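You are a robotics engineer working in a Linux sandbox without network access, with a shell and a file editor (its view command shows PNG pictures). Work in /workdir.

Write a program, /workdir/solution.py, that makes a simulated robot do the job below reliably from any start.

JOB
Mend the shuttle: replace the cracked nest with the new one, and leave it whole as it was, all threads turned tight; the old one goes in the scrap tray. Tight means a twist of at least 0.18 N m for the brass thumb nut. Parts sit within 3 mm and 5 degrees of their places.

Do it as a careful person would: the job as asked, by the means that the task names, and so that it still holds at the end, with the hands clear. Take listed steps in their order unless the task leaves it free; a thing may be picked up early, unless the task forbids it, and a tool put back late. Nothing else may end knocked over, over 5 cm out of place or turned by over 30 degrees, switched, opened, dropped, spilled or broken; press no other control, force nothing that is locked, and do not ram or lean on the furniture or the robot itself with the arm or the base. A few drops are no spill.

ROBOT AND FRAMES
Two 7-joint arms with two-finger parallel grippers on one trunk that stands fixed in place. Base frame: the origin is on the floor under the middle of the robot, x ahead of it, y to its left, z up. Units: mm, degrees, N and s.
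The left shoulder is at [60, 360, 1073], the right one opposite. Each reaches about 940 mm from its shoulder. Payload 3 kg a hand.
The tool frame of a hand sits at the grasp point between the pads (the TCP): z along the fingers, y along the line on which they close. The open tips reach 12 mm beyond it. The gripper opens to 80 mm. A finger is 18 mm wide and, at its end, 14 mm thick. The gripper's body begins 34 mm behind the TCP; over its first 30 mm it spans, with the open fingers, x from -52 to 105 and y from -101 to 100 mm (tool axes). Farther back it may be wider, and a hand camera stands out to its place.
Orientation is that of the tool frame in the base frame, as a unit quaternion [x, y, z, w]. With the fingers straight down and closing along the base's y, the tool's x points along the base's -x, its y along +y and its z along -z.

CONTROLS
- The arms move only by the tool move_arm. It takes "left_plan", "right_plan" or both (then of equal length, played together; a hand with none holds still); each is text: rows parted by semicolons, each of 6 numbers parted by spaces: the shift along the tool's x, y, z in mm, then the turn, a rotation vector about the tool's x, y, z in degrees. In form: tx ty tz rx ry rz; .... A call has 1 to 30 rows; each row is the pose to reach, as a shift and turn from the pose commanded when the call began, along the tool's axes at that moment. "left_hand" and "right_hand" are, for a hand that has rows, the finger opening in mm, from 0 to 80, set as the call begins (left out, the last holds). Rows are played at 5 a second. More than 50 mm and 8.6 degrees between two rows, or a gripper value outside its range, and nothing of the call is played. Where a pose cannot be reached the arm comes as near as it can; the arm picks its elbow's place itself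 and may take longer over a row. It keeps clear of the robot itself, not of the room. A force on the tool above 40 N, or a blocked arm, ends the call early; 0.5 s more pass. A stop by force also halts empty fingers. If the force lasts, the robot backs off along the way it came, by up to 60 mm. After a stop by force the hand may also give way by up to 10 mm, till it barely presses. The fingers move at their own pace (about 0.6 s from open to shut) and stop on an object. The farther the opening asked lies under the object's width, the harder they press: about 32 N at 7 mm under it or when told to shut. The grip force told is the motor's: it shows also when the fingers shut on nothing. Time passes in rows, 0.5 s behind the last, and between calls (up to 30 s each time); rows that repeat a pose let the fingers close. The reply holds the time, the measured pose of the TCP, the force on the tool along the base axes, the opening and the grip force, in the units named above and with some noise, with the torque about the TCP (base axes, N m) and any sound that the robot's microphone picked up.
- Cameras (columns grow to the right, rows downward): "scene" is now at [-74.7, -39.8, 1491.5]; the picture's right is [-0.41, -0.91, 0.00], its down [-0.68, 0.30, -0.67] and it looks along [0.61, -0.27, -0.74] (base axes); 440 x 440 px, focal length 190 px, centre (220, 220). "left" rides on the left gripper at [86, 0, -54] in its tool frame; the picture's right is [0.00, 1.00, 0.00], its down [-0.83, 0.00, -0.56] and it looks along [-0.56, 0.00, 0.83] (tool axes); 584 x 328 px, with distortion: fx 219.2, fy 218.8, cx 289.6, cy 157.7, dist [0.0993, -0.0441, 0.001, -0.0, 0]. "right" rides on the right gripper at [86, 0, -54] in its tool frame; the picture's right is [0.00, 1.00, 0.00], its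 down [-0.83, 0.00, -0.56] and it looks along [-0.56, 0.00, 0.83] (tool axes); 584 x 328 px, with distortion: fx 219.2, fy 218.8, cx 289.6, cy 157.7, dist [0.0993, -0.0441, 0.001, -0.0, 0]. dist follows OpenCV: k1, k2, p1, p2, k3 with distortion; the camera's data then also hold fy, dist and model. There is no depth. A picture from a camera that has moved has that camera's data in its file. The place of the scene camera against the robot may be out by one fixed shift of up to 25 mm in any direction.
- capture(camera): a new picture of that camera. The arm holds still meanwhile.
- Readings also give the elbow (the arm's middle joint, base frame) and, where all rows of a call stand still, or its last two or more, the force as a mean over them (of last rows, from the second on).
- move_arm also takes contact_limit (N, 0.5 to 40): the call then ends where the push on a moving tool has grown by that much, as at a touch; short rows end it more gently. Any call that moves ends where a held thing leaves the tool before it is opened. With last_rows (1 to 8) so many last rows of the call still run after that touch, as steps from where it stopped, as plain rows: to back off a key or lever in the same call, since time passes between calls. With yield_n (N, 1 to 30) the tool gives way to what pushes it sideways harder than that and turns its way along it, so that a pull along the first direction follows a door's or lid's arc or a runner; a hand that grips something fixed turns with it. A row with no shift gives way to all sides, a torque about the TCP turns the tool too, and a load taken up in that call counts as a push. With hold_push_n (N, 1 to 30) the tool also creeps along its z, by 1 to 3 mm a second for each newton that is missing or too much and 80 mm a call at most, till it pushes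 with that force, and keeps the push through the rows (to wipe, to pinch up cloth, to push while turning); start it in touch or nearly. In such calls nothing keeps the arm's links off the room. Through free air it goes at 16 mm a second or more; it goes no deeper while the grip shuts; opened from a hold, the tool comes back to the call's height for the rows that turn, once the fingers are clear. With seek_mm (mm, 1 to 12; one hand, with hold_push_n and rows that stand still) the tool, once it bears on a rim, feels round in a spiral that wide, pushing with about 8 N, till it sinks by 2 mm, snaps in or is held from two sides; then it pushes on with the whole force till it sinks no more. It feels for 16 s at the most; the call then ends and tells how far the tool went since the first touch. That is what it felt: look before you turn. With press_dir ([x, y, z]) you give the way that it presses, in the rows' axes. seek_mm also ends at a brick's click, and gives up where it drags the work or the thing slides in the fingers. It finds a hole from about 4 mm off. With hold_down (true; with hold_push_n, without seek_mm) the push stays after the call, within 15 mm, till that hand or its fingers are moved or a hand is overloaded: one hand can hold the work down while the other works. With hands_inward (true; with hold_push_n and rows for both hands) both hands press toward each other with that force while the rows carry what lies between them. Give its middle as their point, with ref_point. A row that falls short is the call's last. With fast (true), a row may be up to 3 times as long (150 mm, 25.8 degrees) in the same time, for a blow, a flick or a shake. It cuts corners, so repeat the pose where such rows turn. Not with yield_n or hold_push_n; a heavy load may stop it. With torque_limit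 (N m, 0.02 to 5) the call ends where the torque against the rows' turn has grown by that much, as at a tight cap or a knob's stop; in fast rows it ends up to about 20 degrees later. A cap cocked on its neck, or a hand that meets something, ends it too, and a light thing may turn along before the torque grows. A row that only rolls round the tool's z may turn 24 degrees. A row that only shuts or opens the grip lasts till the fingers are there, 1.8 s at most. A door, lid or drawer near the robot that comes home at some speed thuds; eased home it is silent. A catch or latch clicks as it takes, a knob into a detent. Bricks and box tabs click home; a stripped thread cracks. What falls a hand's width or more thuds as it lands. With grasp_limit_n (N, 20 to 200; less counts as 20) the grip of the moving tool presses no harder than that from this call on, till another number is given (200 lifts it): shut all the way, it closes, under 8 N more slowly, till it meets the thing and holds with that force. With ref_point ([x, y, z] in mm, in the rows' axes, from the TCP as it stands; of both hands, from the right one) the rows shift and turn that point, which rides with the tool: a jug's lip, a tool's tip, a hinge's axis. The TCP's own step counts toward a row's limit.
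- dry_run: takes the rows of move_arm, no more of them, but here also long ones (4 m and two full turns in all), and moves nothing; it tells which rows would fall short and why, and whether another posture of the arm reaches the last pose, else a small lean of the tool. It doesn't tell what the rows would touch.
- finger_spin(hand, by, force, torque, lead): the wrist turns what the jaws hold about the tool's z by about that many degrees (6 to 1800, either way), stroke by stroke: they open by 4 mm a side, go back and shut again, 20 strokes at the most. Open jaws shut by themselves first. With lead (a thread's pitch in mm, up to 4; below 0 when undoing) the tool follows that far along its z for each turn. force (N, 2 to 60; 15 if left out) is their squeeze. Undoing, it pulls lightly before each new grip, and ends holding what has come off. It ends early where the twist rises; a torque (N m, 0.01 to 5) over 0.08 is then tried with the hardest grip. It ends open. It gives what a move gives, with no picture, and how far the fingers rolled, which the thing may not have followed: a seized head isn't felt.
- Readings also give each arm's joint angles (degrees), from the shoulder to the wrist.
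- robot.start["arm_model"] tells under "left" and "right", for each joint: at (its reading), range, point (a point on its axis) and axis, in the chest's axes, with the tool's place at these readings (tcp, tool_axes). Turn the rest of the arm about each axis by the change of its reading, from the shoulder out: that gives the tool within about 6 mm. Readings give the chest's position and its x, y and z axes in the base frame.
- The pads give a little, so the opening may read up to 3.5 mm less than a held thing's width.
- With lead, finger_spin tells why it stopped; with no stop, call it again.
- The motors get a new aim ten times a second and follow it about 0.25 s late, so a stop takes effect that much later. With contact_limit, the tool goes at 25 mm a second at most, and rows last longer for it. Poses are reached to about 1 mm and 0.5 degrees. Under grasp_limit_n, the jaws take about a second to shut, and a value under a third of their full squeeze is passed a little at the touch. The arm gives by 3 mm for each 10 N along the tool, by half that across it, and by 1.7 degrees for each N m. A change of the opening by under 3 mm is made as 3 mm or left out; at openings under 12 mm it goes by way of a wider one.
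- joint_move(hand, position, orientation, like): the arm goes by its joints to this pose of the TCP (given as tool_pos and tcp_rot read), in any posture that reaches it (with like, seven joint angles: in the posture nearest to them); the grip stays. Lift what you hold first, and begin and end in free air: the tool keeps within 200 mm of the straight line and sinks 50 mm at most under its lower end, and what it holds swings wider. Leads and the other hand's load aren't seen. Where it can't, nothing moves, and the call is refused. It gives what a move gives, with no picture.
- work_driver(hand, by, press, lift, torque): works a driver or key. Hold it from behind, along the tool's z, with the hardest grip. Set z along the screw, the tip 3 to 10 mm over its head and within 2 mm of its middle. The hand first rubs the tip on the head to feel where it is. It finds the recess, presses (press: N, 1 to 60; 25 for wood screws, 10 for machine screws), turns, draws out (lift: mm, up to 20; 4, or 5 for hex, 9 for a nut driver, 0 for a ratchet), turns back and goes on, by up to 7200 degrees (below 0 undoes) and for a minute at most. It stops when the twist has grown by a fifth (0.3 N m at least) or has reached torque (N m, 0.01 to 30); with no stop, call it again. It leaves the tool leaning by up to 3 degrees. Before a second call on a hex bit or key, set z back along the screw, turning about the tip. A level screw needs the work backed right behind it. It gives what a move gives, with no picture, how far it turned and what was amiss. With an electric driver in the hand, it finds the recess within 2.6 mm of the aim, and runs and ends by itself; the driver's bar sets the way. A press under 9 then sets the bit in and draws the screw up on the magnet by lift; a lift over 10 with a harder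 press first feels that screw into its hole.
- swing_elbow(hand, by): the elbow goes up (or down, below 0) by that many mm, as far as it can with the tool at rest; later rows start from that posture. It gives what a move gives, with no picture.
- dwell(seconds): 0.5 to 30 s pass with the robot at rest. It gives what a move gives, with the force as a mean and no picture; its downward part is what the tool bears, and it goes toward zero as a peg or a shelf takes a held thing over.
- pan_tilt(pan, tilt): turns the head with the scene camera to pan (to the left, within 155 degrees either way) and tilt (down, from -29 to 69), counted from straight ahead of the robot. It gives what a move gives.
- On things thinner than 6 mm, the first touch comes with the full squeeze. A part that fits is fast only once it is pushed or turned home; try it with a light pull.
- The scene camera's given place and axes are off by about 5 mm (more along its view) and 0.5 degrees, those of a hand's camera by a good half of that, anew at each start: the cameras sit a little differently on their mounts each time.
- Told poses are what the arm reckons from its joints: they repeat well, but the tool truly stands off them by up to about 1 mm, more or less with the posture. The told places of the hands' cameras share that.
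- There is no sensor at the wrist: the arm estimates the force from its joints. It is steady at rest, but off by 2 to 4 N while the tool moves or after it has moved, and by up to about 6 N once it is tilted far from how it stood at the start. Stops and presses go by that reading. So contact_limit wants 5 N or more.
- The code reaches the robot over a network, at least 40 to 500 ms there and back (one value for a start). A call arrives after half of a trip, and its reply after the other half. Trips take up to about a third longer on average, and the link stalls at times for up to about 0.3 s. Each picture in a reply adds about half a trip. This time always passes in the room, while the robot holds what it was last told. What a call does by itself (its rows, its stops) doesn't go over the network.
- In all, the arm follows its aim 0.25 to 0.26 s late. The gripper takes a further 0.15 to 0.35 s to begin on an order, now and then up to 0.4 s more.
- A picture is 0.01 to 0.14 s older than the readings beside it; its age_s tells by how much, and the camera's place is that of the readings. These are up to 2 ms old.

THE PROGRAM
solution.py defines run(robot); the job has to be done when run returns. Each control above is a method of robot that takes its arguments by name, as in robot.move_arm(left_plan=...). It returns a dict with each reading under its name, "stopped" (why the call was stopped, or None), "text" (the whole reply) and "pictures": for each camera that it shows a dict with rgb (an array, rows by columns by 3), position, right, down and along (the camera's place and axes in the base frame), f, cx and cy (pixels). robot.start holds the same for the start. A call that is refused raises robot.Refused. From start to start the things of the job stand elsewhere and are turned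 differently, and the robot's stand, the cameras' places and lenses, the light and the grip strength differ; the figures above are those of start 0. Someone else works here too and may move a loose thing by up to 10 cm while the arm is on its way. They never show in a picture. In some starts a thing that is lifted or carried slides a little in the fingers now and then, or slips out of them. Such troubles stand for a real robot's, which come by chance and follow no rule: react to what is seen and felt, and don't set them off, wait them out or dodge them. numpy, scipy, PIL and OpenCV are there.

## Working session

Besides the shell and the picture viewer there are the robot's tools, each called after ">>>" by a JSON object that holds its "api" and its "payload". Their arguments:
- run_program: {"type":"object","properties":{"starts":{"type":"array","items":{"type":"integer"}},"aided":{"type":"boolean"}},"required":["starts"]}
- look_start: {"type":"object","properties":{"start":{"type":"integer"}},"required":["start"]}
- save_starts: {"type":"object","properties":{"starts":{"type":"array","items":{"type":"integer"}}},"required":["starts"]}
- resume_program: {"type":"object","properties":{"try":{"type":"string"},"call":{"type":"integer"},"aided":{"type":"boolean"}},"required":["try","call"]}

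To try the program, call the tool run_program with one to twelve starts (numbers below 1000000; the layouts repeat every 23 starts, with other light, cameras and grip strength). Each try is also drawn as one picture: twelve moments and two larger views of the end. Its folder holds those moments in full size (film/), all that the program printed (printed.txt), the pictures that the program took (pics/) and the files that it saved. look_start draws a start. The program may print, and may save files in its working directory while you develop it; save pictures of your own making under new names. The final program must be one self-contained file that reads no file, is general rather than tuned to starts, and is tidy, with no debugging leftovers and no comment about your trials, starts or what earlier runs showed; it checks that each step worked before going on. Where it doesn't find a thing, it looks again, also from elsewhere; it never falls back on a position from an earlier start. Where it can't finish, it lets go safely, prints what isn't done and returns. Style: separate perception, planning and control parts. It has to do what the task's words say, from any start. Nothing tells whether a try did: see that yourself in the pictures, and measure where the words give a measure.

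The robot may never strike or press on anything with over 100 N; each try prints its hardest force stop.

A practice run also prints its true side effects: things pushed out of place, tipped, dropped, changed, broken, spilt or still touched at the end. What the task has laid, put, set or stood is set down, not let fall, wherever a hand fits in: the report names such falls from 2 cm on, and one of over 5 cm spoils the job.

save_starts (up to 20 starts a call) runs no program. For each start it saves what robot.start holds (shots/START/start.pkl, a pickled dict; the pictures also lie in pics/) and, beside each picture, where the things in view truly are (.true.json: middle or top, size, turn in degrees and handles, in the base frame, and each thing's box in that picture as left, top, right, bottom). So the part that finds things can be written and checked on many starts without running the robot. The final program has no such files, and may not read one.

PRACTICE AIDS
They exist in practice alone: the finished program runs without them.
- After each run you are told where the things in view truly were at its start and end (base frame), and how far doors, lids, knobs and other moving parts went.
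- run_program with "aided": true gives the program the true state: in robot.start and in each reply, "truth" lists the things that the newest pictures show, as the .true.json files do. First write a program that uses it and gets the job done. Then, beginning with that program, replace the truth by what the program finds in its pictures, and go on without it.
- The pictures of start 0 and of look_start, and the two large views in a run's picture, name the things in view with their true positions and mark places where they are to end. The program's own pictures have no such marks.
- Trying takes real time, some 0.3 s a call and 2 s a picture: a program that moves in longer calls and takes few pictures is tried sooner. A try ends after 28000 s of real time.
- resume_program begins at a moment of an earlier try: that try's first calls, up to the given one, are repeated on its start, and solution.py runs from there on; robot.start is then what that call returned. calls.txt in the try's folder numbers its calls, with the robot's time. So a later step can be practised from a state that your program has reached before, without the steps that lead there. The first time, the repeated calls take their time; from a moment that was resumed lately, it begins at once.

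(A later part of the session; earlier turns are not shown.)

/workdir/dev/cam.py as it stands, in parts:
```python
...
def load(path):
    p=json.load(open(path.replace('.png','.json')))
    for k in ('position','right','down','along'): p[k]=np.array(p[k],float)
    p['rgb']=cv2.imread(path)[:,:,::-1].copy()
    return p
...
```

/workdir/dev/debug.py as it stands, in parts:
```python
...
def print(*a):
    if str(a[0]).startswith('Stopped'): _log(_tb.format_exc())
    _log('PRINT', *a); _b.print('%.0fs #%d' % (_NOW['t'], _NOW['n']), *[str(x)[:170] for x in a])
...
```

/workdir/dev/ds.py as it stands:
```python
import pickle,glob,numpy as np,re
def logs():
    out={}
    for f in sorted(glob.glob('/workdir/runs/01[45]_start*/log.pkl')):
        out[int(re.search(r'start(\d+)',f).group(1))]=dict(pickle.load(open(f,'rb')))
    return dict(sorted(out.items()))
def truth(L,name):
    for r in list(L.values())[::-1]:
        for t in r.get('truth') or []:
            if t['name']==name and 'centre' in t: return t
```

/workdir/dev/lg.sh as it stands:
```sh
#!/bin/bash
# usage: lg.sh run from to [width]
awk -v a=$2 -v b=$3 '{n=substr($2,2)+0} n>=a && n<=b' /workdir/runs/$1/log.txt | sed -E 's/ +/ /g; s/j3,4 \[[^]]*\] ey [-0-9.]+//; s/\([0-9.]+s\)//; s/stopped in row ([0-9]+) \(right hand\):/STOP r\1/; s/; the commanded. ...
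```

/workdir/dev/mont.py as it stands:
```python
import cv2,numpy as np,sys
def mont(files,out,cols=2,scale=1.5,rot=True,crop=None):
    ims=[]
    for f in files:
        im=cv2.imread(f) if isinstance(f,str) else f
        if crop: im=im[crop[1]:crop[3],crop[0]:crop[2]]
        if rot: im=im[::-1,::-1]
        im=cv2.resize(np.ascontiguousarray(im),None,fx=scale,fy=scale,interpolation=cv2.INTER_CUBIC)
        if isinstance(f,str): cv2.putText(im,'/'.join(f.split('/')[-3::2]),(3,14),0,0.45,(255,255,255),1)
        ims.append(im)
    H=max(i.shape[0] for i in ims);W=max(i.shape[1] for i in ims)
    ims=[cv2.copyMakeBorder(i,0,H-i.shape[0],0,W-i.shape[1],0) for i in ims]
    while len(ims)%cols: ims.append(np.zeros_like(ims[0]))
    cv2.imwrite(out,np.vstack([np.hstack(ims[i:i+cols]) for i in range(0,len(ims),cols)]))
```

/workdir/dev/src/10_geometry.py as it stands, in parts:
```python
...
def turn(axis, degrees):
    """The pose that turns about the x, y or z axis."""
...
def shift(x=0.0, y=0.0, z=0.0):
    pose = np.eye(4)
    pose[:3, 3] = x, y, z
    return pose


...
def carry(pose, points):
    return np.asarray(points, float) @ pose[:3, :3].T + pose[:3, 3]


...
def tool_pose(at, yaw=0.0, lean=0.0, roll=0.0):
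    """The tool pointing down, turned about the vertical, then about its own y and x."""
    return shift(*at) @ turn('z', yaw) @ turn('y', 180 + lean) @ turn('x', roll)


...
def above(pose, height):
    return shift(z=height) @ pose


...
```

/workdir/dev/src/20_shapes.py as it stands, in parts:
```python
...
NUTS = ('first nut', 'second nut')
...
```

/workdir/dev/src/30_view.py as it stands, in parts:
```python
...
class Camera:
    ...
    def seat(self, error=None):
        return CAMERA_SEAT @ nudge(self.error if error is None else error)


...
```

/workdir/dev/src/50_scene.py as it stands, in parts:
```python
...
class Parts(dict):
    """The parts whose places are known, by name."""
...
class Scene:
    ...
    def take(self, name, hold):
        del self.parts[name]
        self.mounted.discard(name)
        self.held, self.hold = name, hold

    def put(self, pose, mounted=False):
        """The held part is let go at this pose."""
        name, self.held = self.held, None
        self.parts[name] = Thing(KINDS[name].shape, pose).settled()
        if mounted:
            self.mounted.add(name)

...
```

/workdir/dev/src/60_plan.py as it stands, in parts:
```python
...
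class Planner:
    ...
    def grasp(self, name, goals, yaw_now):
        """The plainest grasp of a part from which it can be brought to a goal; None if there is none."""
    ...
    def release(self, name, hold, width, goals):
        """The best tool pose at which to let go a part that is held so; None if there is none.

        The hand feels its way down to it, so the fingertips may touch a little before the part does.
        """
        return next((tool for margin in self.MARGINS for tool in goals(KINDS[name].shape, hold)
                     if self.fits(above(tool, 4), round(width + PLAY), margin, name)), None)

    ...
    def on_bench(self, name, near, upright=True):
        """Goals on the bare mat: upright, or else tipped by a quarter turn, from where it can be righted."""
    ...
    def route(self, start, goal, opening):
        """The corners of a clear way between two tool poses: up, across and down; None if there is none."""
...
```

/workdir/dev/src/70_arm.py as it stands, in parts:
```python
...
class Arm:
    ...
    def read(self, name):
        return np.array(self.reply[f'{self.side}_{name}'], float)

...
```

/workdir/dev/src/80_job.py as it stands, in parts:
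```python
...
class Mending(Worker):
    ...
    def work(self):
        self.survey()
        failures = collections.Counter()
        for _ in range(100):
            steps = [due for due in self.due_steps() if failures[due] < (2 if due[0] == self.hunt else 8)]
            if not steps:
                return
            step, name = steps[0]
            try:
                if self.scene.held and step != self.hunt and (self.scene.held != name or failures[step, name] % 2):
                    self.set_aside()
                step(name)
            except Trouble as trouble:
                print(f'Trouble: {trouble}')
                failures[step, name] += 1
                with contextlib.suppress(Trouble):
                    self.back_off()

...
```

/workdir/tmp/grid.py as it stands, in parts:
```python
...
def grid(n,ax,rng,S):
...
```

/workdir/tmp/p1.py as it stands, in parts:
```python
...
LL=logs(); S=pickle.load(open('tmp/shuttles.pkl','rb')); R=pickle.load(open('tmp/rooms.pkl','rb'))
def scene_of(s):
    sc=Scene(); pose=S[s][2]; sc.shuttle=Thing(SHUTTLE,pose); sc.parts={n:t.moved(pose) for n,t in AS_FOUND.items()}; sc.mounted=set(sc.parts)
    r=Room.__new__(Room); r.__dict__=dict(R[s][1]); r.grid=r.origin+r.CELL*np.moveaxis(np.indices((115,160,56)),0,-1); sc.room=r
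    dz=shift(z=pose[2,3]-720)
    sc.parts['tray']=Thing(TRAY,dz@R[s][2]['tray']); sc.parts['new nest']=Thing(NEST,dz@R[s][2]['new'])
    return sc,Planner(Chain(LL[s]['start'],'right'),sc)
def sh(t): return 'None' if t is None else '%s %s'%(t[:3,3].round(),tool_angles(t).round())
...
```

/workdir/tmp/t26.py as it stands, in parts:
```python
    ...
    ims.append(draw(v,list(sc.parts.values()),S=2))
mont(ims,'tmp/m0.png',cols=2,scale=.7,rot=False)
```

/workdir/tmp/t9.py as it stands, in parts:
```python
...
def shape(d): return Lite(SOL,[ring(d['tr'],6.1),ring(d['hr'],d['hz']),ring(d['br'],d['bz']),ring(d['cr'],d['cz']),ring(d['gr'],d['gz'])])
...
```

```bash
cd /workdir; ls shots runs; cat dev/load.py; cat tmp/p1.py; cat dev/debug.py; python - <<'E'
import json,glob
for s in range(0,23):
    fs=glob.glob(f'/workdir/shots/{s}/pics/*scene*.true.json')+glob.glob(f'/workdir/shots/{s}/*scene*.true.json')
    if not fs: continue
    t=json.load(open(fs[0]))
    if s==0: print(json.dumps(t)[:1500])
E
```

```text
runs:
002_start1
003_start0
004_start0
005_start0
006_start0
007_start0
008_start0
009_start0
010_start0
011_start0
012_start0
013_start0
014_start1
014_start4
015_start0
015_start10
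015_start11
015_start12
015_start15
015_start17
015_start19
015_start3
015_start6
015_start9
016_start0
017_start0
018_start0
019_start0
020_start0
021_start11
021_start15
021_start4
021_start9
022_start10
022_start15
022_start17
022_start4
022_start5
022_start9
023_start1
023_start2
023_start3
023_start4
023_start6
023_start7
024_start0
025_start12
025_start13
025_start14
025_start16
025_start18
025_start19
025_start7
025_start8
026_start23
026_start24
026_start25
026_start26
026_start28
026_start29
026_start31
026_start32

shots:
0
1
10
11
12
13
14
15
16
17
18
19
2
3
4
5
6
7
8
9
import sys,glob,pickle,time
sys.path.insert(0,'/workdir/dev')
for _f in sorted(glob.glob('/workdir/dev/src/*.py')): exec(compile(open(_f).read(),_f,'exec'))
from ds import logs,truth
from mont import mont
np.set_printoptions(precision=2,suppress=True,linewidth=220)
def told(p):
    T=np.eye(4); R=np.c_[p['right'],p['down'],p['along']]; U,_,V=np.linalg.svd(R); T[:3,:3]=U@V; T[:3,3]=p['position']; return T
OPENS={'nut90':44,'nut0':44,'new':64,'shut':0}
def views(L,cam,tags):
    return [View(L[t]['pictures']['right'],told(L[t]['pictures']['right'])@inverse(CAMERA_SEAT),OPENS.get(t,80),cam) for t in tags]
def draw(v,things,center=None,half=(130,90),S=3,reach=1.5):
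    im=cv2.resize((255*(v.rgb[:,:,::-1]/255)**.8).astype(np.uint8),None,fx=S,fy=S,interpolation=cv2.INTER_CUBIC)
    for th in things:
        idx,n,e,c=v.trace(th,v.eye(),[o for o in things if o is not th]+v.cover,reach); px=v.project(carry(th.pose,th.shape.points[idx]))
        for p,q,w in zip(px,e,c):
            cv2.circle(im,tuple(np.round((p+.5)*S-.5).astype(int)),1,(255,0,255) if w>.3 and np.linalg.norm(p-q)<.7 else (0,0,255) if w>.3 else (255,255,0),-1)
    if center is not None:
        u,w=(v.project(np.array(center,float))*S).clip(-500,2500).astype(int); im=cv2.copyMakeBorder(im,2000,2000,2000,2000,0)
        im=im[w+2000-half[1]*S:w+2000+half[1]*S,u+2000-half[0]*S:u+2000+half[0]*S]
    return np.ascontiguousarray(im[::-1,::-1])
exec(open('dev/load.py').read())
LL=logs(); S=pickle.load(open('tmp/shuttles.pkl','rb')); R=pickle.load(open('tmp/rooms.pkl','rb'))
def scene_of(s):
    sc=Scene(); pose=S[s][2]; sc.shuttle=Thing(SHUTTLE,pose); sc.parts={n:t.moved(pose) for n,t in AS_FOUND.items()}; sc.mounted=set(sc.parts)
    r=Room.__new__(Room); r.__dict__=dict(R[s][1]); r.grid=r.origin+r.CELL*np.moveaxis(np.indices((115,160,56)),0,-1); sc.room=r
    dz=shift(z=pose[2,3]-720)
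    sc.parts['tray']=Thing(TRAY,dz@R[s][2]['tray']); sc.parts['new nest']=Thing(NEST,dz@R[s][2]['new'])
    return sc,Planner(Chain(LL[s]['start'],'right'),sc)
def sh(t): return 'None' if t is None else '%s %s'%(t[:3,3].round(),tool_angles(t).round())
def shg(g): return 'None' if g is None else sh(g.tool)+' off %.0f dz %.0f op %d'%(g.hold[0,3],g.hold[2,3],g.opening)
if __name__=='__main__':
  for s in LL:
    sc,pl=scene_of(s); t0=time.time()
    print(s,'strokes',[pl.stroke(n) for n in NUTS],'reach',[[pl.chain.reaches(tool_pose(sc.seat(n)[:3,3]+[0,0,3],y),sc.room) for y in (-100,120)] for n in NUTS],'%.1f'%(time.time()-t0))
    for n in NUTS:
        t=tool_pose(sc.seat(n)[:3,3]+[0,0,25],120); sc.take(n,shift(z=3)@turn('y',180)); t0=time.time()
        g=pl.release(n,sc.hold,27,pl.on_bench(n,t)); r=pl.route(t,above(g,48),27)
        print('   park',sh(g),'route z',r and r[0][2,3].round(),'%.1f'%(time.time()-t0)); sc.put(g@sc.hold)
    t0=time.time(); g=pl.grasp('old nest',pl.in_tray,120); print('   old',shg(g),'->',g and sh(pl.release('old nest',g.hold,40,pl.in_tray)),'%.1f'%(time.time()-t0))
    if g: sc.take('old nest',g.hold); sc.put(pl.release('old nest',g.hold,40,pl.in_tray)@g.hold); assert sc.in_tray('old nest')
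    t0=time.time(); g=pl.grasp('new nest',pl.on_studs,0); print('   new',shg(g),'->',g and sh(pl.release('new nest',g.hold,40,pl.on_studs)),'%.1f'%(time.time()-t0))
    if not g:
        t0=time.time(); go=pl.on_bench('new nest',tool_pose(sc.parts['new nest'].at)); g=pl.grasp('new nest',go,0); print('   stage',shg(g),'->',g and sh(pl.release('new nest',g.hold,40,go)),'%.1f'%(time.time()-t0))
# ---------------------------------------------------------------- practice logging (not part of the final program)
import pickle as _pickle, time as _time, traceback as _tb, builtins as _b
_LOG, _SHOTS, _NOW = [], [], {'t': 0.0, 'n': 0, 'truth': None}
np.set_printoptions(precision=1, suppress=True, linewidth=250)
def _log(*a): _LOG.append('%6.1f #%d ' % (_NOW['t'], _NOW['n']) + ' '.join(map(str, a)))
def print(*a):
    if str(a[0]).startswith('Stopped'): _log(_tb.format_exc())
    _log('PRINT', *a); _b.print('%.0fs #%d' % (_NOW['t'], _NOW['n']), *[str(x)[:170] for x in a])
def _p(pose): return '%s %s' % (pose[:3, 3], tool_angles(pose))
def _t(pose): return '%s h%.1f t%.1f' % (pose[:3, 3], heading(pose[:, 0]), tilt_of(pose))
class _Robot:
    def __init__(s, r): s._r, s.start, s.Refused = r, r.start, r.Refused
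    def __getattr__(s, name):
        def call(**kw):
            try: rep = getattr(s._r, name)(**kw)
            except s.Refused as e:
                _log('REFUSED', name, e); raise
            _NOW['n'] += 1; _NOW['t'] = rep.get('time', _NOW['t'])
            if rep.get('truth'): _NOW['truth'] = rep['truth']
            if name != 'capture':
                k = {a: (b.count(';') + 1 if a.endswith('plan') else b) for a, b in kw.items() if a not in ('position', 'orientation', 'like', 'hand')}
                skip = ('left_', 'right_', 'chest', 'head pan', 'time', 'right joints', 'left joints')
                extra = ' | '.join(l for l in rep['text'].split('\n') if not l.startswith(skip))
                P = frame(rep['right_tool_pos'], Rotation.from_quat(rep['right_tcp_rot']).as_matrix().T)
                _log('  ', name[:5], ' '.join('%s=%s' % (a.replace('right_', ''), round(b, 2)) for a, b in k.items()), '->', _p(P), 'w', rep['right_width'], 'g', rep['right_grasp_force'],
                     'F', rep['right_contact_force'], 'Tz', rep['right_torque'][2], 'j3,4', rep['right_joint angles'][2:4], 'ey', rep['right_elbow'][1], extra[:160])
            return rep
        return call
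def _wrap(cls, name, show=None, before=False):
    f = getattr(cls, name)
    def g(self, *a, **k):
        if before: _log(name.upper(), *[x for x in a if isinstance(x, (str, int, float))])
        t0 = _time.process_time(); r = f(self, *a, **k)
        if show: _log('   .', name, show(self, r, *a), '(%.1fs)' % (_time.process_time() - t0))
        return r
    g.__name__ = name
    setattr(cls, name, g)
def _sight(self, r, *a): return '%s %.2f %s' % (self.kind.colour, r.grade, r.thing and _t(r.thing.pose))
for _n in ('survey', 'hunt', 'examine', 'pick_up', 'set_down', 'set_aside', 'lay_down', 'back_off'): _wrap(Worker, _n, before=True)
for _n in ('unscrew', 'park', 'start_thread', 'tighten', 'nip_up', 'scrap', 'fit', 'inspect', 'withdraw', 'seek'): _wrap(Mending, _n, before=True)
_wrap(Worker, 'touch_down', lambda s, r, *a: '%.1f' % r)
_wrap(Scene, 'gauge', lambda s, r, *a: '%s %s' % (a[0], r if r is None else round(r, 1)))
_wrap(Scene, 'identify', lambda s, r, *a: '%s %s' % (a[0], r and _t(s.parts[a[0]].pose)))
_wrap(Planner, 'grasp', lambda s, r, *a: r and '%s %s off %s op %d' % (a[0], _p(r.tool), r.hold[:3, 3], r.opening))
_wrap(Search, 'anywhere', _sight)
_wrap(Search, 'in_hand', lambda s, r, *a: '%.2f %s axis %s' % (r.grade, (inverse(s.views[-1].tool) @ r.thing.pose)[:3, 3], (inverse(s.views[-1].tool) @ r.thing.pose)[:3, 2] * 57.3))
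_GR = []
_refine, _anywhere = Search.refine, Search.anywhere
def _refine2(self, pose, free=False):
    r = _refine(self, pose, free)
    if not getattr(self, 'inner', False): _GR.append('%s %.2f' % (self.kind.colour, r.grade))
    return r
def _anywhere2(self, *a, **k):
    self.inner = True
    try: return _anywhere(self, *a, **k)
    finally: self.inner = False
Search.refine, Search.anywhere = _refine2, _anywhere2
_fit_shuttle = fit_shuttle
def fit_shuttle(views, pose, *a, **k):
    r = _fit_shuttle(views, pose, *a, **k)
    if len(views) == 1: _GR.append('shuttle %.2f %s' % (r[1], _t(r[0])))
    return r
def _snap(s, view):
    _SHOTS.append(dict(n=_NOW['n'], tool=view.tool, opening=view.opening, error=s.camera.error, cast=s.camera.cast, shuttle=s.shuttle.pose,
                       parts={n: t.pose for n, t in s.parts.items()}, mounted=set(s.mounted), held=s.held, hold=s.hold, missing=dict(s.missing)))
    out = ', '.join(_GR); _GR.clear()
    if _NOW['truth']:
        names = {'tray': 'scrap tray', 'old nest': 'cracked nest', 'new nest': 'new nest'}
        est = {n: t.pose for n, t in s.parts.items()}
        if s.held: est[s.held] = view.tool @ s.hold
        for n, pose in est.items():
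            c = carry(pose, [0, 0, 20 if n == 'tray' else -3 if n in NUTS else 0])
            tr = [np.array(t['centre']) for t in _NOW['truth'] if t['name'] == names.get(n, 'brass thumb nut') and 'centre' in t]
            if tr:
                e = min((c - t for t in tr), key=np.linalg.norm)
                if np.abs(e).max() > 1.3 and (n not in NUTS or len(tr) == 2 or np.abs(e).max() < 30): out += ' ERR %s %s' % (n, e)
    return out
_wrap(Scene, 'observe', lambda s, r, view: _snap(s, view))
_wrap(Scene, 'set_up', lambda s, r, views, _: _snap(s, views[-1]) + ' ' + _t(s.shuttle.pose) + ' ' + str({n: _t(t.pose) for n, t in s.parts.items()}))
_init = Mending.__init__
def _init2(self, robot): _init(self, robot); _NOW['job'] = self
Mending.__init__ = _init2
_run = run
def run(robot):
    try: _run(_Robot(robot))
    except Exception:
        _b.print(_tb.format_exc()); _log(_tb.format_exc())
    finally:
        open('log.txt', 'w').write('\n'.join(_LOG) + '\n')
        room = _NOW['job'].scene.room
        room = room and {k: (v.astype(np.float16) if k == 'gaps' else v) for k, v in room.__dict__.items() if k != 'grid'}
        _pickle.dump(dict(shots=_SHOTS, room=room, start={k: v for k, v in robot.start.items() if k != 'pictures'}), open('shots.pkl', 'wb'))
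{"time_s": 0.0, "things": [{"name": "new nest", "centre": [642.0, -404.0, 732.0], "size": [104.0, 40.0, 24.0], "yaw": 47.0, "tilt": 0, "foot_top_z": [720.0, 744.0], "box": [217, 197, 236, 208]}, {"name": "brass thumb nut", "centre": [770.0, -207.0, 765.0], "size": [28.0, 28.0, 18.0], "yaw": -90.0, "tilt": 0, "foot_top_z": [756.0, 774.0]}, {"name": "brass thumb nut", "centre": [770.0, -283.0, 765.0], "size": [28.0, 28.0, 18.0], "yaw": -90.0, "tilt": 0, "foot_top_z": [756.0, 774.0]}, {"name": "cracked nest", "centre": [770.0, -245.0, 744.0], "size": [104.0, 40.0, 24.0], "yaw": -90.0, "tilt": 0, "foot_top_z": [732.0, 756.0], "box": [183, 190, 202, 201]}, {"name": "scrap tray", "top": [716.0, 1.0, 724.0], "size": [104.0, 154.0], "yaw": -91.0}, {"name": "white plug", "centre": [605.0, 142.0, 726.0], "size": [16.0, 13.0, 38.0], "yaw": 180.0, "tilt": 90, "foot_top_z": [720.0, 733.0], "box": [122, 236, 133, 242]}, {"name": "white plug", "centre": [651.0, 142.0, 726.0], "size": [16.0, 13.0, 38.0], "yaw": -180.0, "tilt": 90, "foot_top_z": [720.0, 733.0], "box": [121, 230, 132, 235]}, {"name": "scrap tray", "centre": [716.0, 1.0, 740.0], "size": [110.0, 160.0, 40.0], "yaw": -91.0, "tilt": 0, "foot_top_z": [720.0, 760.0], "box": [140, 200, 166, 228]}, {"name": "white test lead", "centre": [628.0, 259.0, 722.0], "corners": [[642.0, 332.0, 722.0], [609.0, 332.0, 722.0], [605.0, 168.0, 726.0], [651.0, 168.0, 726.0]], "top_z": 726.0, "box": [84, 234, 121, 253]}, {"name": "power lever", "cent
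```

```bash
cd /workdir; cat > tmp/plan.py <<'E'
exec(open('/workdir/tmp/p1.py').read().split("if __name__")[0])
def top(sc,paths=(),S=0.9):
    r=sc.room; im=np.zeros((int(420*S*1.2),int(760*S),3),np.uint8)
    def px(p): p=np.atleast_2d(p); return np.c_[(180-p[:,1])*S,(1020-p[:,0])*S].round().astype(np.int32)
    g=r.grid[:,:,0].reshape(-1,3); b=r.to_clutter.reshape(-1)>0; h=np.minimum(r.heights.reshape(-1),200)
    for q,bb,hh in zip(px(g),b,h): cv2.rectangle(im,tuple(q-3),tuple(q+3),(160,110,60) if bb else (int(40+hh),)*3,-1)
    col={'tray':(0,140,255),'old nest':(0,150,130),'new nest':(0,220,0)}
    for n,t in [('s',sc.shuttle)]+list(sc.parts.items()):
        for so in t.shape.solids: cv2.polylines(im,[cv2.convexHull(px(carry(t.pose,so.corners)))],True,col.get(n,(255,255,255) if n=='s' else (0,255,255)),1)
    for p,c in paths: cv2.polylines(im,[px(np.array(p))],False,c,1)
    return im
if __name__=='__main__':
  ims=[]
  for s in LL:
    sc,pl=scene_of(s); paths=[]
    for n in NUTS:
        t=tool_pose(sc.seat(n)[:3,3]+[0,0,25],120); sc.take(n,shift(z=3)@turn('y',180))
        g=pl.release(n,sc.hold,27,pl.on_bench(n,t)); sc.put(g@sc.hold)
    im0=None
    import copy
    keep=Parts(sc.parts)
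    for name,goals in (('old nest',pl.in_tray),('new nest',pl.on_studs)):
        g=pl.grasp(name,goals,0)
        if not g: continue
        sc.take(name,g.hold); t=pl.release(name,g.hold,40,goals); t0=time.time(); r=pl.route(above(g.tool,55),above(t,48 if name=='old nest' else 59),40)
        print(s,name,r and [sh(x) for x in r],'%.1f'%(time.time()-t0))
        if r: paths.append(([x[:3,3] for x in r],(0,0,255) if name=='old nest' else (255,0,255)))
        sc.put(t@g.hold)
    sc.parts=keep; im=top(sc,paths); cv2.putText(im,str(s),(10,30),0,1,(255,255,255),2); ims.append(im)
  mont(ims,'tmp/m0.png',cols=3,scale=.75,rot=False)
E
python tmp/plan.py
```

```text
0 old nest ['[ 769. -245.  807.] [-90.  -0.  -0.]', '[ 652. -264.  807.] [-90.  -0.  -0.]', '[586. -71. 807.] [-1. -0. -0.]', '[716.   1. 807.] [-1. -0. -0.]', '[716.   1. 787.] [-1. -0. -0.]'] 0.5
0 new nest ['[ 642. -404.  790.] [47. -0. -0.]', '[ 642. -389.  790.] [47. -0. -0.]', '[ 652. -264.  806.] [90. -0. -0.]', '[ 769. -245.  806.] [90. -0. -0.]', '[ 769. -245.  806.] [90. -0. -0.]'] 0.2
1 old nest ['[ 771. -245.  806.] [90. -0. -0.]', '[ 652. -264.  806.] [90. -0. -0.]', '[596. -91. 806.] [-14.  -0.  -0.]', '[695. -41. 806.] [-14.  -0.  -0.]', '[695. -41. 786.] [-14.  -0.  -0.]'] 0.5
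1 new nest ['[ 824. -380.  789.] [61. -0. -0.]', '[ 660. -376.  789.] [61. -0. -0.]', '[ 652. -264.  806.] [90. -0. -0.]', '[ 771. -245.  806.] [90. -0. -0.]', '[ 771. -245.  806.] [90. -0. -0.]'] 0.1
3 old nest ['[ 770. -294.  807.] [90. -0. -0.]', '[ 657. -304.  807.] [90. -0. -0.]', '[ 607. -114.  807.] [ 5. -0. -0.]', '[715. -65. 807.] [ 5. -0. -0.]', '[715. -65. 787.] [ 5. -0. -0.]'] 0.4
3 new nest ['[ 650. -316.  790.] [-71.  -0.  -0.]', '[ 650. -316.  790.] [-71.  -0.  -0.]', '[ 657. -304.  806.] [90. -0. -0.]', '[ 770. -294.  806.] [90. -0. -0.]', '[ 770. -294.  806.] [90. -0. -0.]'] 0.2
4 old nest ['[ 769. -295.  807.] [90. -0. -0.]', '[ 657. -305.  807.] [90. -0. -0.]', '[598. -95. 807.] [ 9. -0. -0.]', '[672. -58. 807.] [ 9. -0. -0.]', '[672. -58. 787.] [ 9. -0. -0.]'] 0.4
6 old nest ['[ 770. -295.  807.] [-90.  -0.  -0.]', '[ 657. -305.  807.] [-90.  -0.  -0.]', '[ 606. -111.  807.] [-7. -0. -0.]', '[723. -58. 807.] [-7. -0. -0.]', '[723. -58. 787.] [-7. -0. -0.]'] 0.4
6 new nest ['[ 661. -352.  790.] [17. -0. -0.]', '[ 660. -352.  790.] [17. -0. -0.]', '[ 657. -305.  806.] [90. -0. -0.]', '[ 770. -295.  806.] [90. -0. -0.]', '[ 770. -295.  806.] [90. -0. -0.]'] 0.1
9 old nest ['[ 770. -245.  807.] [90. -0. -0.]', '[ 652. -264.  807.] [90. -0. -0.]', '[594. -87. 807.] [35. -0. -0.]', '[703. -32. 807.] [35. -0. -0.]', '[703. -32. 787.] [35. -0. -0.]'] 0.4
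9 new nest ['[ 704. -464.  790.] [-109.   -0.   -0.]', '[ 659. -388.  790.] [-109.   -0.   -0.]', '[ 654. -274.  806.] [90. -0. -0.]', '[ 770. -257.  806.] [90. -0. -0.]', '[ 770. -257.  806.] [90. -0. -0.]'] 0.3
10 old nest ['[ 769. -245.  821.] [-90.  10.  -0.]', '[ 769. -245.  821.] [-90.  10.  -0.]', '[801. -35. 821.] [158.  10.  -0.]', '[801. -35. 821.] [158.  10.  -0.]', '[801. -35. 789.] [158.  10.  -0.]'] 1.2
10 new nest ['[ 657. -432.  792.] [-16. -10.  -0.]', '[ 657. -389.  792.] [-16. -10.  -0.]', '[ 652. -264.  809.] [ 90. -10.  -0.]', '[ 769. -245.  809.] [ 90. -10.  -0.]', '[ 769. -245.  809.] [ 90. -10.  -0.]'] 0.2
11 old nest ['[ 771. -244.  822.] [90. 10. -0.]', '[ 771. -244.  822.] [90. 10. -0.]', '[796. -29. 822.] [155.  10.  -0.]', '[796. -29. 822.] [155.  10.  -0.]', '[796. -29. 790.] [155.  10.  -0.]'] 0.6
11 new nest ['[ 696. -390.  790.] [49. -0. -0.]', '[ 659. -387.  790.] [49. -0. -0.]', '[ 652. -264.  806.] [90. -0. -0.]', '[ 771. -244.  806.] [90. -0. -0.]', '[ 771. -244.  806.] [90. -0. -0.]'] 0.1
12 old nest ['[ 770. -257.  825.] [ 90. -20.  -0.]', '[ 770. -257.  825.] [ 90. -20.  -0.]', '[833. -48. 825.] [  4. -20.  -0.]', '[833. -48. 825.] [  4. -20.  -0.]', '[833. -48. 793.] [  4. -20.  -0.]'] 0.5
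12 new nest ['[ 684. -404.  790.] [-26.  -0.  -0.]', '[ 659. -389.  790.] [-26.  -0.  -0.]', '[ 652. -265.  806.] [90. -0. -0.]', '[ 770. -245.  806.] [90. -0. -0.]', '[ 770. -245.  806.] [90. -0. -0.]'] 0.2
15 old nest ['[ 770. -244.  807.] [-90.  -0.  -0.]', '[ 652. -264.  807.] [-90.  -0.  -0.]', '[598. -95. 807.] [38. -0. -0.]', '[732. -29. 807.] [38. -0. -0.]', '[732. -29. 787.] [38. -0. -0.]'] 0.5
15 new nest ['[ 869. -226.  810.] [ 54. -20.  -0.]', '[ 869. -226.  810.] [ 54. -20.  -0.]', '[ 770. -256.  810.] [ 90. -20.  -0.]', '[ 770. -256.  810.] [ 90. -20.  -0.]', '[ 770. -256.  810.] [ 90. -20.  -0.]'] 0.1
17 old nest ['[ 770. -247.  807.] [90. -0. -0.]', '[ 652. -265.  807.] [90. -0. -0.]', '[592. -82. 807.] [21. -0. -0.]', '[678. -37. 807.] [21. -0. -0.]', '[678. -37. 787.] [21. -0. -0.]'] 0.4
17 new nest ['[ 893. -352.  807.] [ 38. -20.  -0.]', '[ 893. -352.  807.] [ 38. -20.  -0.]', '[ 770. -259.  818.] [ 90. -20.  -0.]', '[ 770. -259.  818.] [ 90. -20.  -0.]', '[ 770. -259.  818.] [ 90. -20.  -0.]'] 0.2
19 old nest ['[ 770. -243.  807.] [-90.  -0.  -0.]', '[ 652. -262.  807.] [-90.  -0.  -0.]', '[588. -74. 807.] [-10.  -0.  -0.]', '[713.  -6. 807.] [-10.  -0.  -0.]', '[713.  -6. 787.] [-10.  -0.  -0.]'] 0.4
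19 new nest ['[ 653. -311.  790.] [89. -0. -0.]', '[ 653. -311.  790.] [89. -0. -0.]', '[ 654. -272.  806.] [90. -0. -0.]', '[ 770. -255.  806.] [90. -0. -0.]', '[ 770. -255.  806.] [90. -0. -0.]'] 0.1
```

View /workdir/tmp/m0.png

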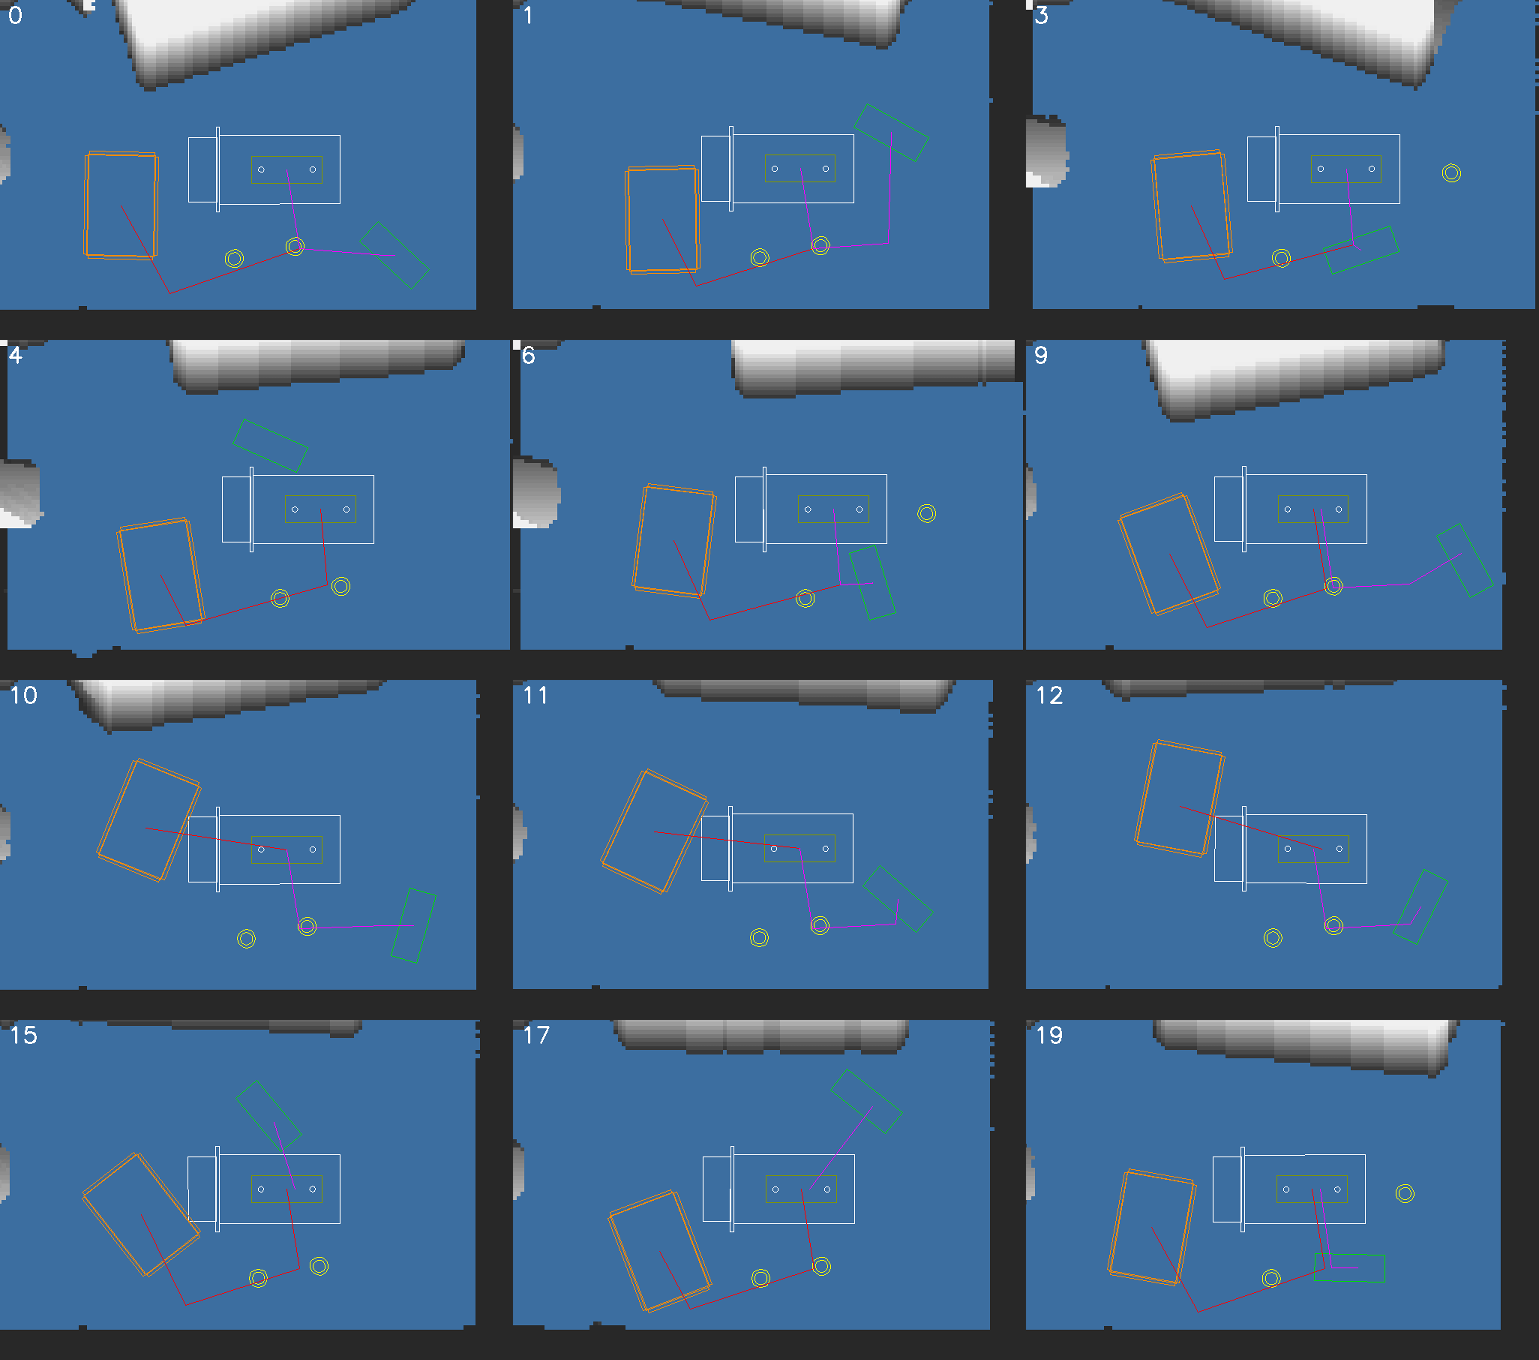

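```bash
cd /workdir/runs; for r in 021_* 022_* 023_* 025_* 026_*; do echo "== $r: $(grep -h PRINT $r/log.txt | sed -E 's/ +/ /g; s/PRINT //; s/Trouble: //' | cut -c1-70 | awk '{k=$0; sub(/^ ?[0-9.]+ #[0-9]+ /,"",k); if(k!=p) printf "%s; ", $0; p=k}' | cut -c1-420)"; done
```

```text
== 021_start11:  586.9 #262 The shuttle is mended.; 
== 021_start15:  377.9 #199 the second nut is not where it was; 
== 021_start4:  278.9 #129 move_arm was refused: row 1 steps farther than a row can; ; 
== 021_start9:  223.8 #100 the second nut slipped out of the fingers; 
== 022_start10:  505.8 #267 The shuttle is mended.; 
== 022_start15:  508.4 #262 The shuttle is mended.; 
== 022_start17:  289.4 #137 the new nest cannot be set down as it is held;  303.6 #143 nothing bears the new nest;  572.3 #272 stopped in row 2 (right hand): the force on the tool passe;  723.4 #343 The shuttle is mended.; 
== 022_start4:  219.9 #102 the second nut slipped out of the fingers;  293.9 #137 there is no clear way for the hand;  293.9 #137 Stopped: there is no clear way for the hand;  293.9 #137 Not done: the new nest is not on the shuttle; the first nu; 
== 022_start5:  479.4 #256 The shuttle is mended.; 
== 022_start9:  315.3 #141 the new nest does not go down over the studs;  519.9 #243 stopped in row 2 (right hand): the force on the tool passe;  679.4 #321 The shuttle is mended.; 
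== 023_start1:  538.8 #265 The shuttle is mended.; 
== 023_start2:  518.9 #274 The shuttle is mended.; 
== 023_start3:  508.0 #264 The shuttle is mended.; 
== 023_start4:  337.7 #162 the first nut slipped out of the fingers;  623.5 #304 The shuttle is mended.; 
== 023_start6:  585.7 #260 The shuttle is mended.; 
== 023_start7:  212.1 #102 the second nut slipped out of the fingers;  282.1 #138 the arm fell short of its aim;  330.4 #159 the new nest cannot be set down as it is held; 
== 025_start12:  596.3 #266 The shuttle is mended.; 
== 025_start13:  126.4 #63 the first nut has moved;  137.7 #71 stopped in row 1 (right hand): the force on the tool change;  592.0 #299 The shuttle is mended.; 
== 025_start14:  316.6 #168 the first nut cannot be set down as it is held;  446.6 #236 the second nut is not where it was;  574.8 #303 The shuttle is mended.; 
== 025_start16:  537.0 #292 The shuttle is mended.; 
== 025_start18:  609.7 #314 The shuttle is mended.; 
== 025_start19:  540.7 #264 The shuttle is mended.; 
== 025_start7:  279.1 #134 the second nut is not where it was;  347.2 #172 the first nut slipped out of the fingers;  654.1 #318 The shuttle is mended.; 
== 025_start8:  506.0 #271 The shuttle is mended.; 
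== 026_start23:  226.2 #120 the old nest slipped out of the fingers;  243.8 #129 there is no room to grasp the first nut;  243.8 #129 there is no room to grasp the old nest;  295.2 #144 the new nest slipped out of the fingers;  349.6 #170 there is no room to grasp the first nut;  545.8 #256 Not done: the old nest is not in the scrap tray; the first; 
== 026_start24:  219.4 #121 the old nest slipped out of the fingers;  269.5 #153 the new nest slipped out of the fingers;  541.6 #294 The shuttle is mended.; 
== 026_start25:  229.0 #122 the old nest slipped out of the fingers;  252.4 #138 the new nest slipped out of the fingers;  302.0 #171 the first nut slipped out of the fingers;  431.5 #242 the second nut slipped out of the fingers;  478.9 #265 the second nut is not where it was;  648.6 #354 The shuttle is mended.; 
== 026_start26:  218.8 #116 the old nest slipped out of the fingers;  315.0 #155 there is no room to grasp the old nest;  315.0 #155 there is no room to grasp the new nest;  347.2 #156 Not done: the old nest is not in the scrap tray; the new n; 
== 026_start28:  221.3 #123 the old nest slipped out of the fingers;  277.1 #156 the new nest slipped out of the fingers;  294.8 #165 there is no room to grasp the first nut;  294.8 #165 there is no room to grasp the new nest;  327.0 #166 Not done: the new nest is not on the shuttle; the first nu; 
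== 026_start29:  232.1 #121 the old nest slipped out of the fingers;  352.4 #182 the second nut cannot be found;  461.6 #242 the second nut is not where it was;  510.4 #290 Not done: the old nest is not in the scrap tray; the new n; 
== 026_start31:  232.5 #122 the old nest slipped out of the fingers;  251.1 #131 there is no room to grasp the first nut;  251.1 #131 there is no room to grasp the old nest;  304.2 #145 the new nest slipped out of the fingers;  343.9 #166 there is no room to grasp the first nut;  491.6 #224 Not done: the old nest is not in the scrap tray; the first; 
== 026_start32:  115.6 #55 the first nut slipped out of the fingers;  337.9 #163 the old nest slipped out of the fingers;  390.4 #187 there is no room to grasp the second nut;  439.1 #195 there is no room to grasp the old nest;  499.2 #232 the new nest slipped out of the fingers;  776.9 #374 there is no room to grasp the second nut;  809.9 #375 Not done: the old nest is not in the scrap tray; the secon; 
```

```bash
cd /workdir/runs; grep -n "force" 026_start32/log.txt | cut -c1-330 | head; for r in 026_*; do echo == $r; grep -h "identify\|INJECT" $r/log.txt | cut -c1-150; done
```

```text
42:  88.6 #41    move_ plan=8 contact_limit=6 -> [ 769.7 -282.6  777. ] [120.    0.    0.2] w 26.5 g 34.8 F [-3.2, -1.1, 0.6] Tz -0.06 j3,4 [20.9, 83.3] ey -386.0 stopped in row 5 (right hand): the force on the tool changed by as much as was asked; the commanded pose now lies on the row's line, as far along as the tool go
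47:  99.2 #46    move_ plan=8 contact_limit=6 -> [ 769.9 -282.8  777.9] [120.2   0.2   0.1] w 26.7 g 34.9 F [-3.1, -0.1, -0.4] Tz 0.01 j3,4 [21.2, 83.4] ey -387.0 stopped in row 5 (right hand): the force on the tool changed by as much as was asked; the commanded pose now lies on the row's line, as far along as the tool go
144: 205.1 #99    move_ plan=16 contact_limit=6 -> [ 656.  -274.6  747.6] [-26.6   7.5  -0.1] w 26.2 g 35.2 F [-1.1, 2.0, 1.8] Tz -0.01 j3,4 [-16.0, 107.0] ey -271.9 stopped in row 6 (right hand): the force on the tool changed by as much as was asked; the commanded pose now lies on the row's line, as far along as the tool go
180: 275.3 #130    move_ plan=8 contact_limit=6 -> [ 769.9 -206.7  777.4] [120.    0.3   0. ] w 26.5 g 34.9 F [-0.9, -0.4, 0.9] Tz 0.0 j3,4 [8.6, 79.7] ey -317.9 stopped in row 5 (right hand): the force on the tool changed by as much as was asked; the commanded pose now lies on the row's line, as far along as the tool go
185: 285.7 #135    move_ plan=8 contact_limit=6 -> [ 769.7 -206.4  778.3] [120.8  -0.2  -0.1] w 26.7 g 34.9 F [-3.1, -1.3, 0.2] Tz 0.01 j3,4 [9.0, 79.5] ey -319.0 stopped in row 5 (right hand): the force on the tool changed by as much as was asked; the commanded pose now lies on the row's line, as far along as the tool go
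201: 308.3 #146    move_ plan=16 contact_limit=6 -> [ 637.7 -183.9  735.4] [89.8 -0.  -0. ] w 26.5 g 34.8 F [-1.5, 1.1, 3.2] Tz 0.14 j3,4 [3.7, 111.7] ey -293.0 stopped in row 7 (right hand): the force on the tool changed by as much as was asked; the commanded pose now lies on the row's line, as far along as the tool go
274: 386.0 #184    move_ plan=16 contact_limit=6 -> [ 656.2 -328.8  736.3] [-45.3   0.3  -0. ] w 26.9 g 35.0 F [-0.6, -0.3, 1.9] Tz 0.05 j3,4 [-13.5, 112.6] ey -296.0 stopped in row 8 (right hand): the force on the tool changed by as much as was asked; the commanded pose now lies on the row's line, as far along as the tool go
410: 468.2 #214    move_ plan=16 contact_limit=6 -> [ 726.9 -402.5  735.2] [-108.7    0.2   -0.1] w 40.5 g 35.5 F [-1.0, -1.5, 3.5] Tz 0.1 j3,4 [-23.8, 94.1] ey -299.1 stopped in row 7 (right hand): the force on the tool changed by as much as was asked; the commanded pose now lies on the row's line, as far along as the tool go
480: 550.5 #254    move_ plan=16 contact_limit=6 -> [ 746.  -399.6  743.5] [105.2   0.6  -0.1] w 26.5 g 34.9 F [-3.0, 2.2, 1.2] Tz -0.03 j3,4 [1.9, 90.7] ey -382.9 stopped in row 8 (right hand): the force on the tool changed by as much as was asked; the commanded pose now lies on the row's line, as far along as the tool go
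508: 584.1 #274    move_ plan=16 contact_limit=6 -> [ 770.1 -244.6  746.9] [90.1  0.2  0.2] w 39.8 g 35.0 F [-2.5, -1.6, 1.3] Tz 0.02 j3,4 [1.1, 80.6] ey -313.0 stopped in row 9 (right hand): the force on the tool changed by as much as was asked; the commanded pose now lies on the row's line, as far along as the tool go
== 026_start23
 221.1 #116 INJECT old nest 2 30 [ 730.7 -250.2  806.4]
 243.8 #129    . identify old nest [ 672.6 -257.6  742. ] h83.6 t140.6 (5.1s)
 291.0 #140 INJECT new nest 2 13 [ 667.9 -372.6  806.8]
== 026_start24
 214.5 #117 INJECT old nest 16 30 [ 616.5 -152.7  805.3]
 265.6 #149 INJECT new nest 20 23 [ 730.3 -249.7  805.2]
== 026_start25
 224.8 #118 INJECT old nest 28 31 [753.6 -15.1 807.9]
 247.7 #134 INJECT new nest 7 33 [ 658.8 -349.5  792.2]
 448.3 #253    . identify second nut [ 664.9 -191.1  726.1] h-60.0 t180.0 (1.6s)
 492.7 #275    . identify second nut [ 664.7 -191.3  726.1] h124.0 t180.0 (1.7s)
== 026_start26
 215.0 #112 INJECT old nest 5 28 [ 676.3 -304.2  805.9]
 234.1 #125    . identify old nest False (4.9s)
 257.3 #133    . identify old nest False (5.3s)
 315.0 #155    . identify old nest [ 689.8 -301.4  741.8] h103.1 t40.9 (4.8s)
== 026_start28
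 217.2 #119 INJECT old nest 1 29 [ 750.  -248.1  806.5]
 273.0 #152 INJECT new nest 15 22 [ 651.7 -264.6  805.4]
 294.8 #165    . identify new nest [ 684.2 -254.5  740.4] h108.8 t30.5 (4.2s)
== 026_start29
 227.6 #117 INJECT old nest 10 41 [ 641.9 -248.   807.4]
 250.0 #130    . identify old nest [ 636.7 -222.4  744.8] h89.5 t15.2 (4.7s)
 283.2 #146    . identify second nut False (0.5s)
 318.6 #164    . identify second nut False (1.0s)
 349.6 #180    . identify second nut False (0.5s)
 398.7 #208    . identify second nut False (0.5s)
 413.5 #216    . identify second nut False (1.0s)
 433.4 #226    . identify second nut False (0.4s)
 454.6 #238    . identify second nut False (0.5s)
== 026_start31
 227.3 #118 INJECT old nest 4 29 [ 690.6 -257.3  807.7]
 251.1 #131    . identify old nest [ 686.3 -265.3  740.8] h84.8 t31.2 (6.0s)
 299.2 #141 INJECT new nest 18 22 [ 763.9 -252.4  808. ]
== 026_start32
 135.1 #66    . identify first nut [ 726.4 -278.5  745.6] h88.2 t90.0 (1.3s)
 178.8 #87    . identify first nut [ 725.  -279.3  745.6] h-118.1 t90.0 (3.4s)
 332.5 #159 INJECT old nest 8 26 [ 645.6 -243.4  806.2]
 356.2 #172    . identify old nest [ 636.1 -214.9  740.6] h43.8 t31.9 (5.7s)
 494.4 #228 INJECT new nest 5 19 [ 659.9 -385.8  790.4]
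 518.5 #241    . identify new nest [ 646.9 -379.2  742.7] h54.8 t11.1 (3.6s)
```

```bash
cd /workdir/runs/026_start25; ls; cat printed.txt; ../../dev/lg.sh 026_start25 116 128 200
```

```text
calls.txt
film
film.png
log.txt
pics
printed.txt
shots.pkl
solution.py
229s #122 Trouble: the old nest slipped out of the fingers
252s #138 Trouble: the new nest slipped out of the fingers
302s #171 Trouble: the first nut slipped out of the fingers
432s #242 Trouble: the second nut slipped out of the fingers
479s #265 Trouble: the second nut is not where it was
649s #354 The shuttle is mended.
 218.0 #116 m1 -> [ 771.1 -244.8 807.5] [90. 0.2 0.2] w 39.6 g 44.8 F [-0.8, 0.8, 0.5] Tz 0.06  
 222.6 #117 m20 -> [597. -92.5 806.8] [0.2 0.2 0.1] w 39.6 g 45.0 F [-0.3, -0.6, 0.7] Tz -0.06  
 224.8 #118 m8 -> [753.6 -15.1 807.9] [-0.2 0.2 0.1] w 39.6 g 44.9 F [0.2, -0.4, 0.4] Tz 0.03  
 224.8 #118 INJECT old nest 28 31 [753.6 -15.1 807.9]
 225.8 #119 m2 hand=64.6 -> [754.2 -14.8 806.5] [-0.2 0.8 0. ] w 64.8 g 0.1 F [0.8, -1.0, 1.6] Tz 0.04  
 226.6 #120 m1 -> [754. -15.3 830.9] [-0.2 0.8 0.1] w 64.8 g 0.1 F [-0.4, -0.4, 1.2] Tz -0.01  
 228.2 #121 m1 hand=0.0 -> [754.2 -15. 831.7] [-0.2 0.7 0. ] w 0.0 g 34.9 F [-0.2, -0.4, 1.7] Tz 0.05  
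 229.0 #122 m1 hand=0.0 -> [754.2 -15. 831.7] [-0.2 0.7 0. ] w 0.0 g 34.8 F [-0.2, -0.5, 1.7] Tz 0.05  
 229.0 #122 PRINT Trouble: the old nest slipped out of the fingers
 229.0 #122 BACK_OFF
 230.2 #123 m1 hand=12.0 -> [754.2 -15. 831.7] [-0.2 0.7 0. ] w 12.0 g 0.0 F [-0.2, -0.4, 1.7] Tz 0.04  
 230.2 #123 HUNT old nest
 231.4 #124 m3 hand=80.0 -> [701.5 -15. 870.4] [ 0.3 -0.3 0. ] w 79.6 g 0.0 F [-1.8, 0.2, 1.1] Tz -0.09  
 231.4 #125 . anywhere olive 0.97 [759.5 -16.9 736.1] h-0.3 t0.0 
 231.4 #125 . observe orange 0.96, brass 0.93, brass 0.89  ERR first nut [ 1.7 0.4 -0. ] ERR old nest [1.5 0.1 0.1] 
 231.4 #125 FIT new nest
 231.4 #125 PICK_UP new nest
 231.4 #125 . grasp new nest [ 692.3 -369.1 735.1] [-85.2 -0. -0. ] off [0. 0. 3.] op 57 
 235.7 #126 m12 hand=57.0 -> [ 692.3 -369.9 790.7] [-85.2 -0.1 0.1] w 56.6 g 0.0 F [-0.7, -0.9, 1.8] Tz 0.04  
 235.7 #127 . observe green 0.95  ERR first nut [ 1.7 0.4 -0. ] ERR old nest [1.5 0.1 0.1] 
 235.7 #127 . grasp new nest [ 692.6 -368.6 735.1] [-85.3 -0. -0. ] off [0. 0. 3.] op 57 
 236.8 #128 m1 hand=57.0 -> [ 692.7 -368.5 790.6] [-85.2 -0.1 0.1] w 56.6 g 0.0 F [-0.3, -0.9, 1.9] Tz 0.12  
```

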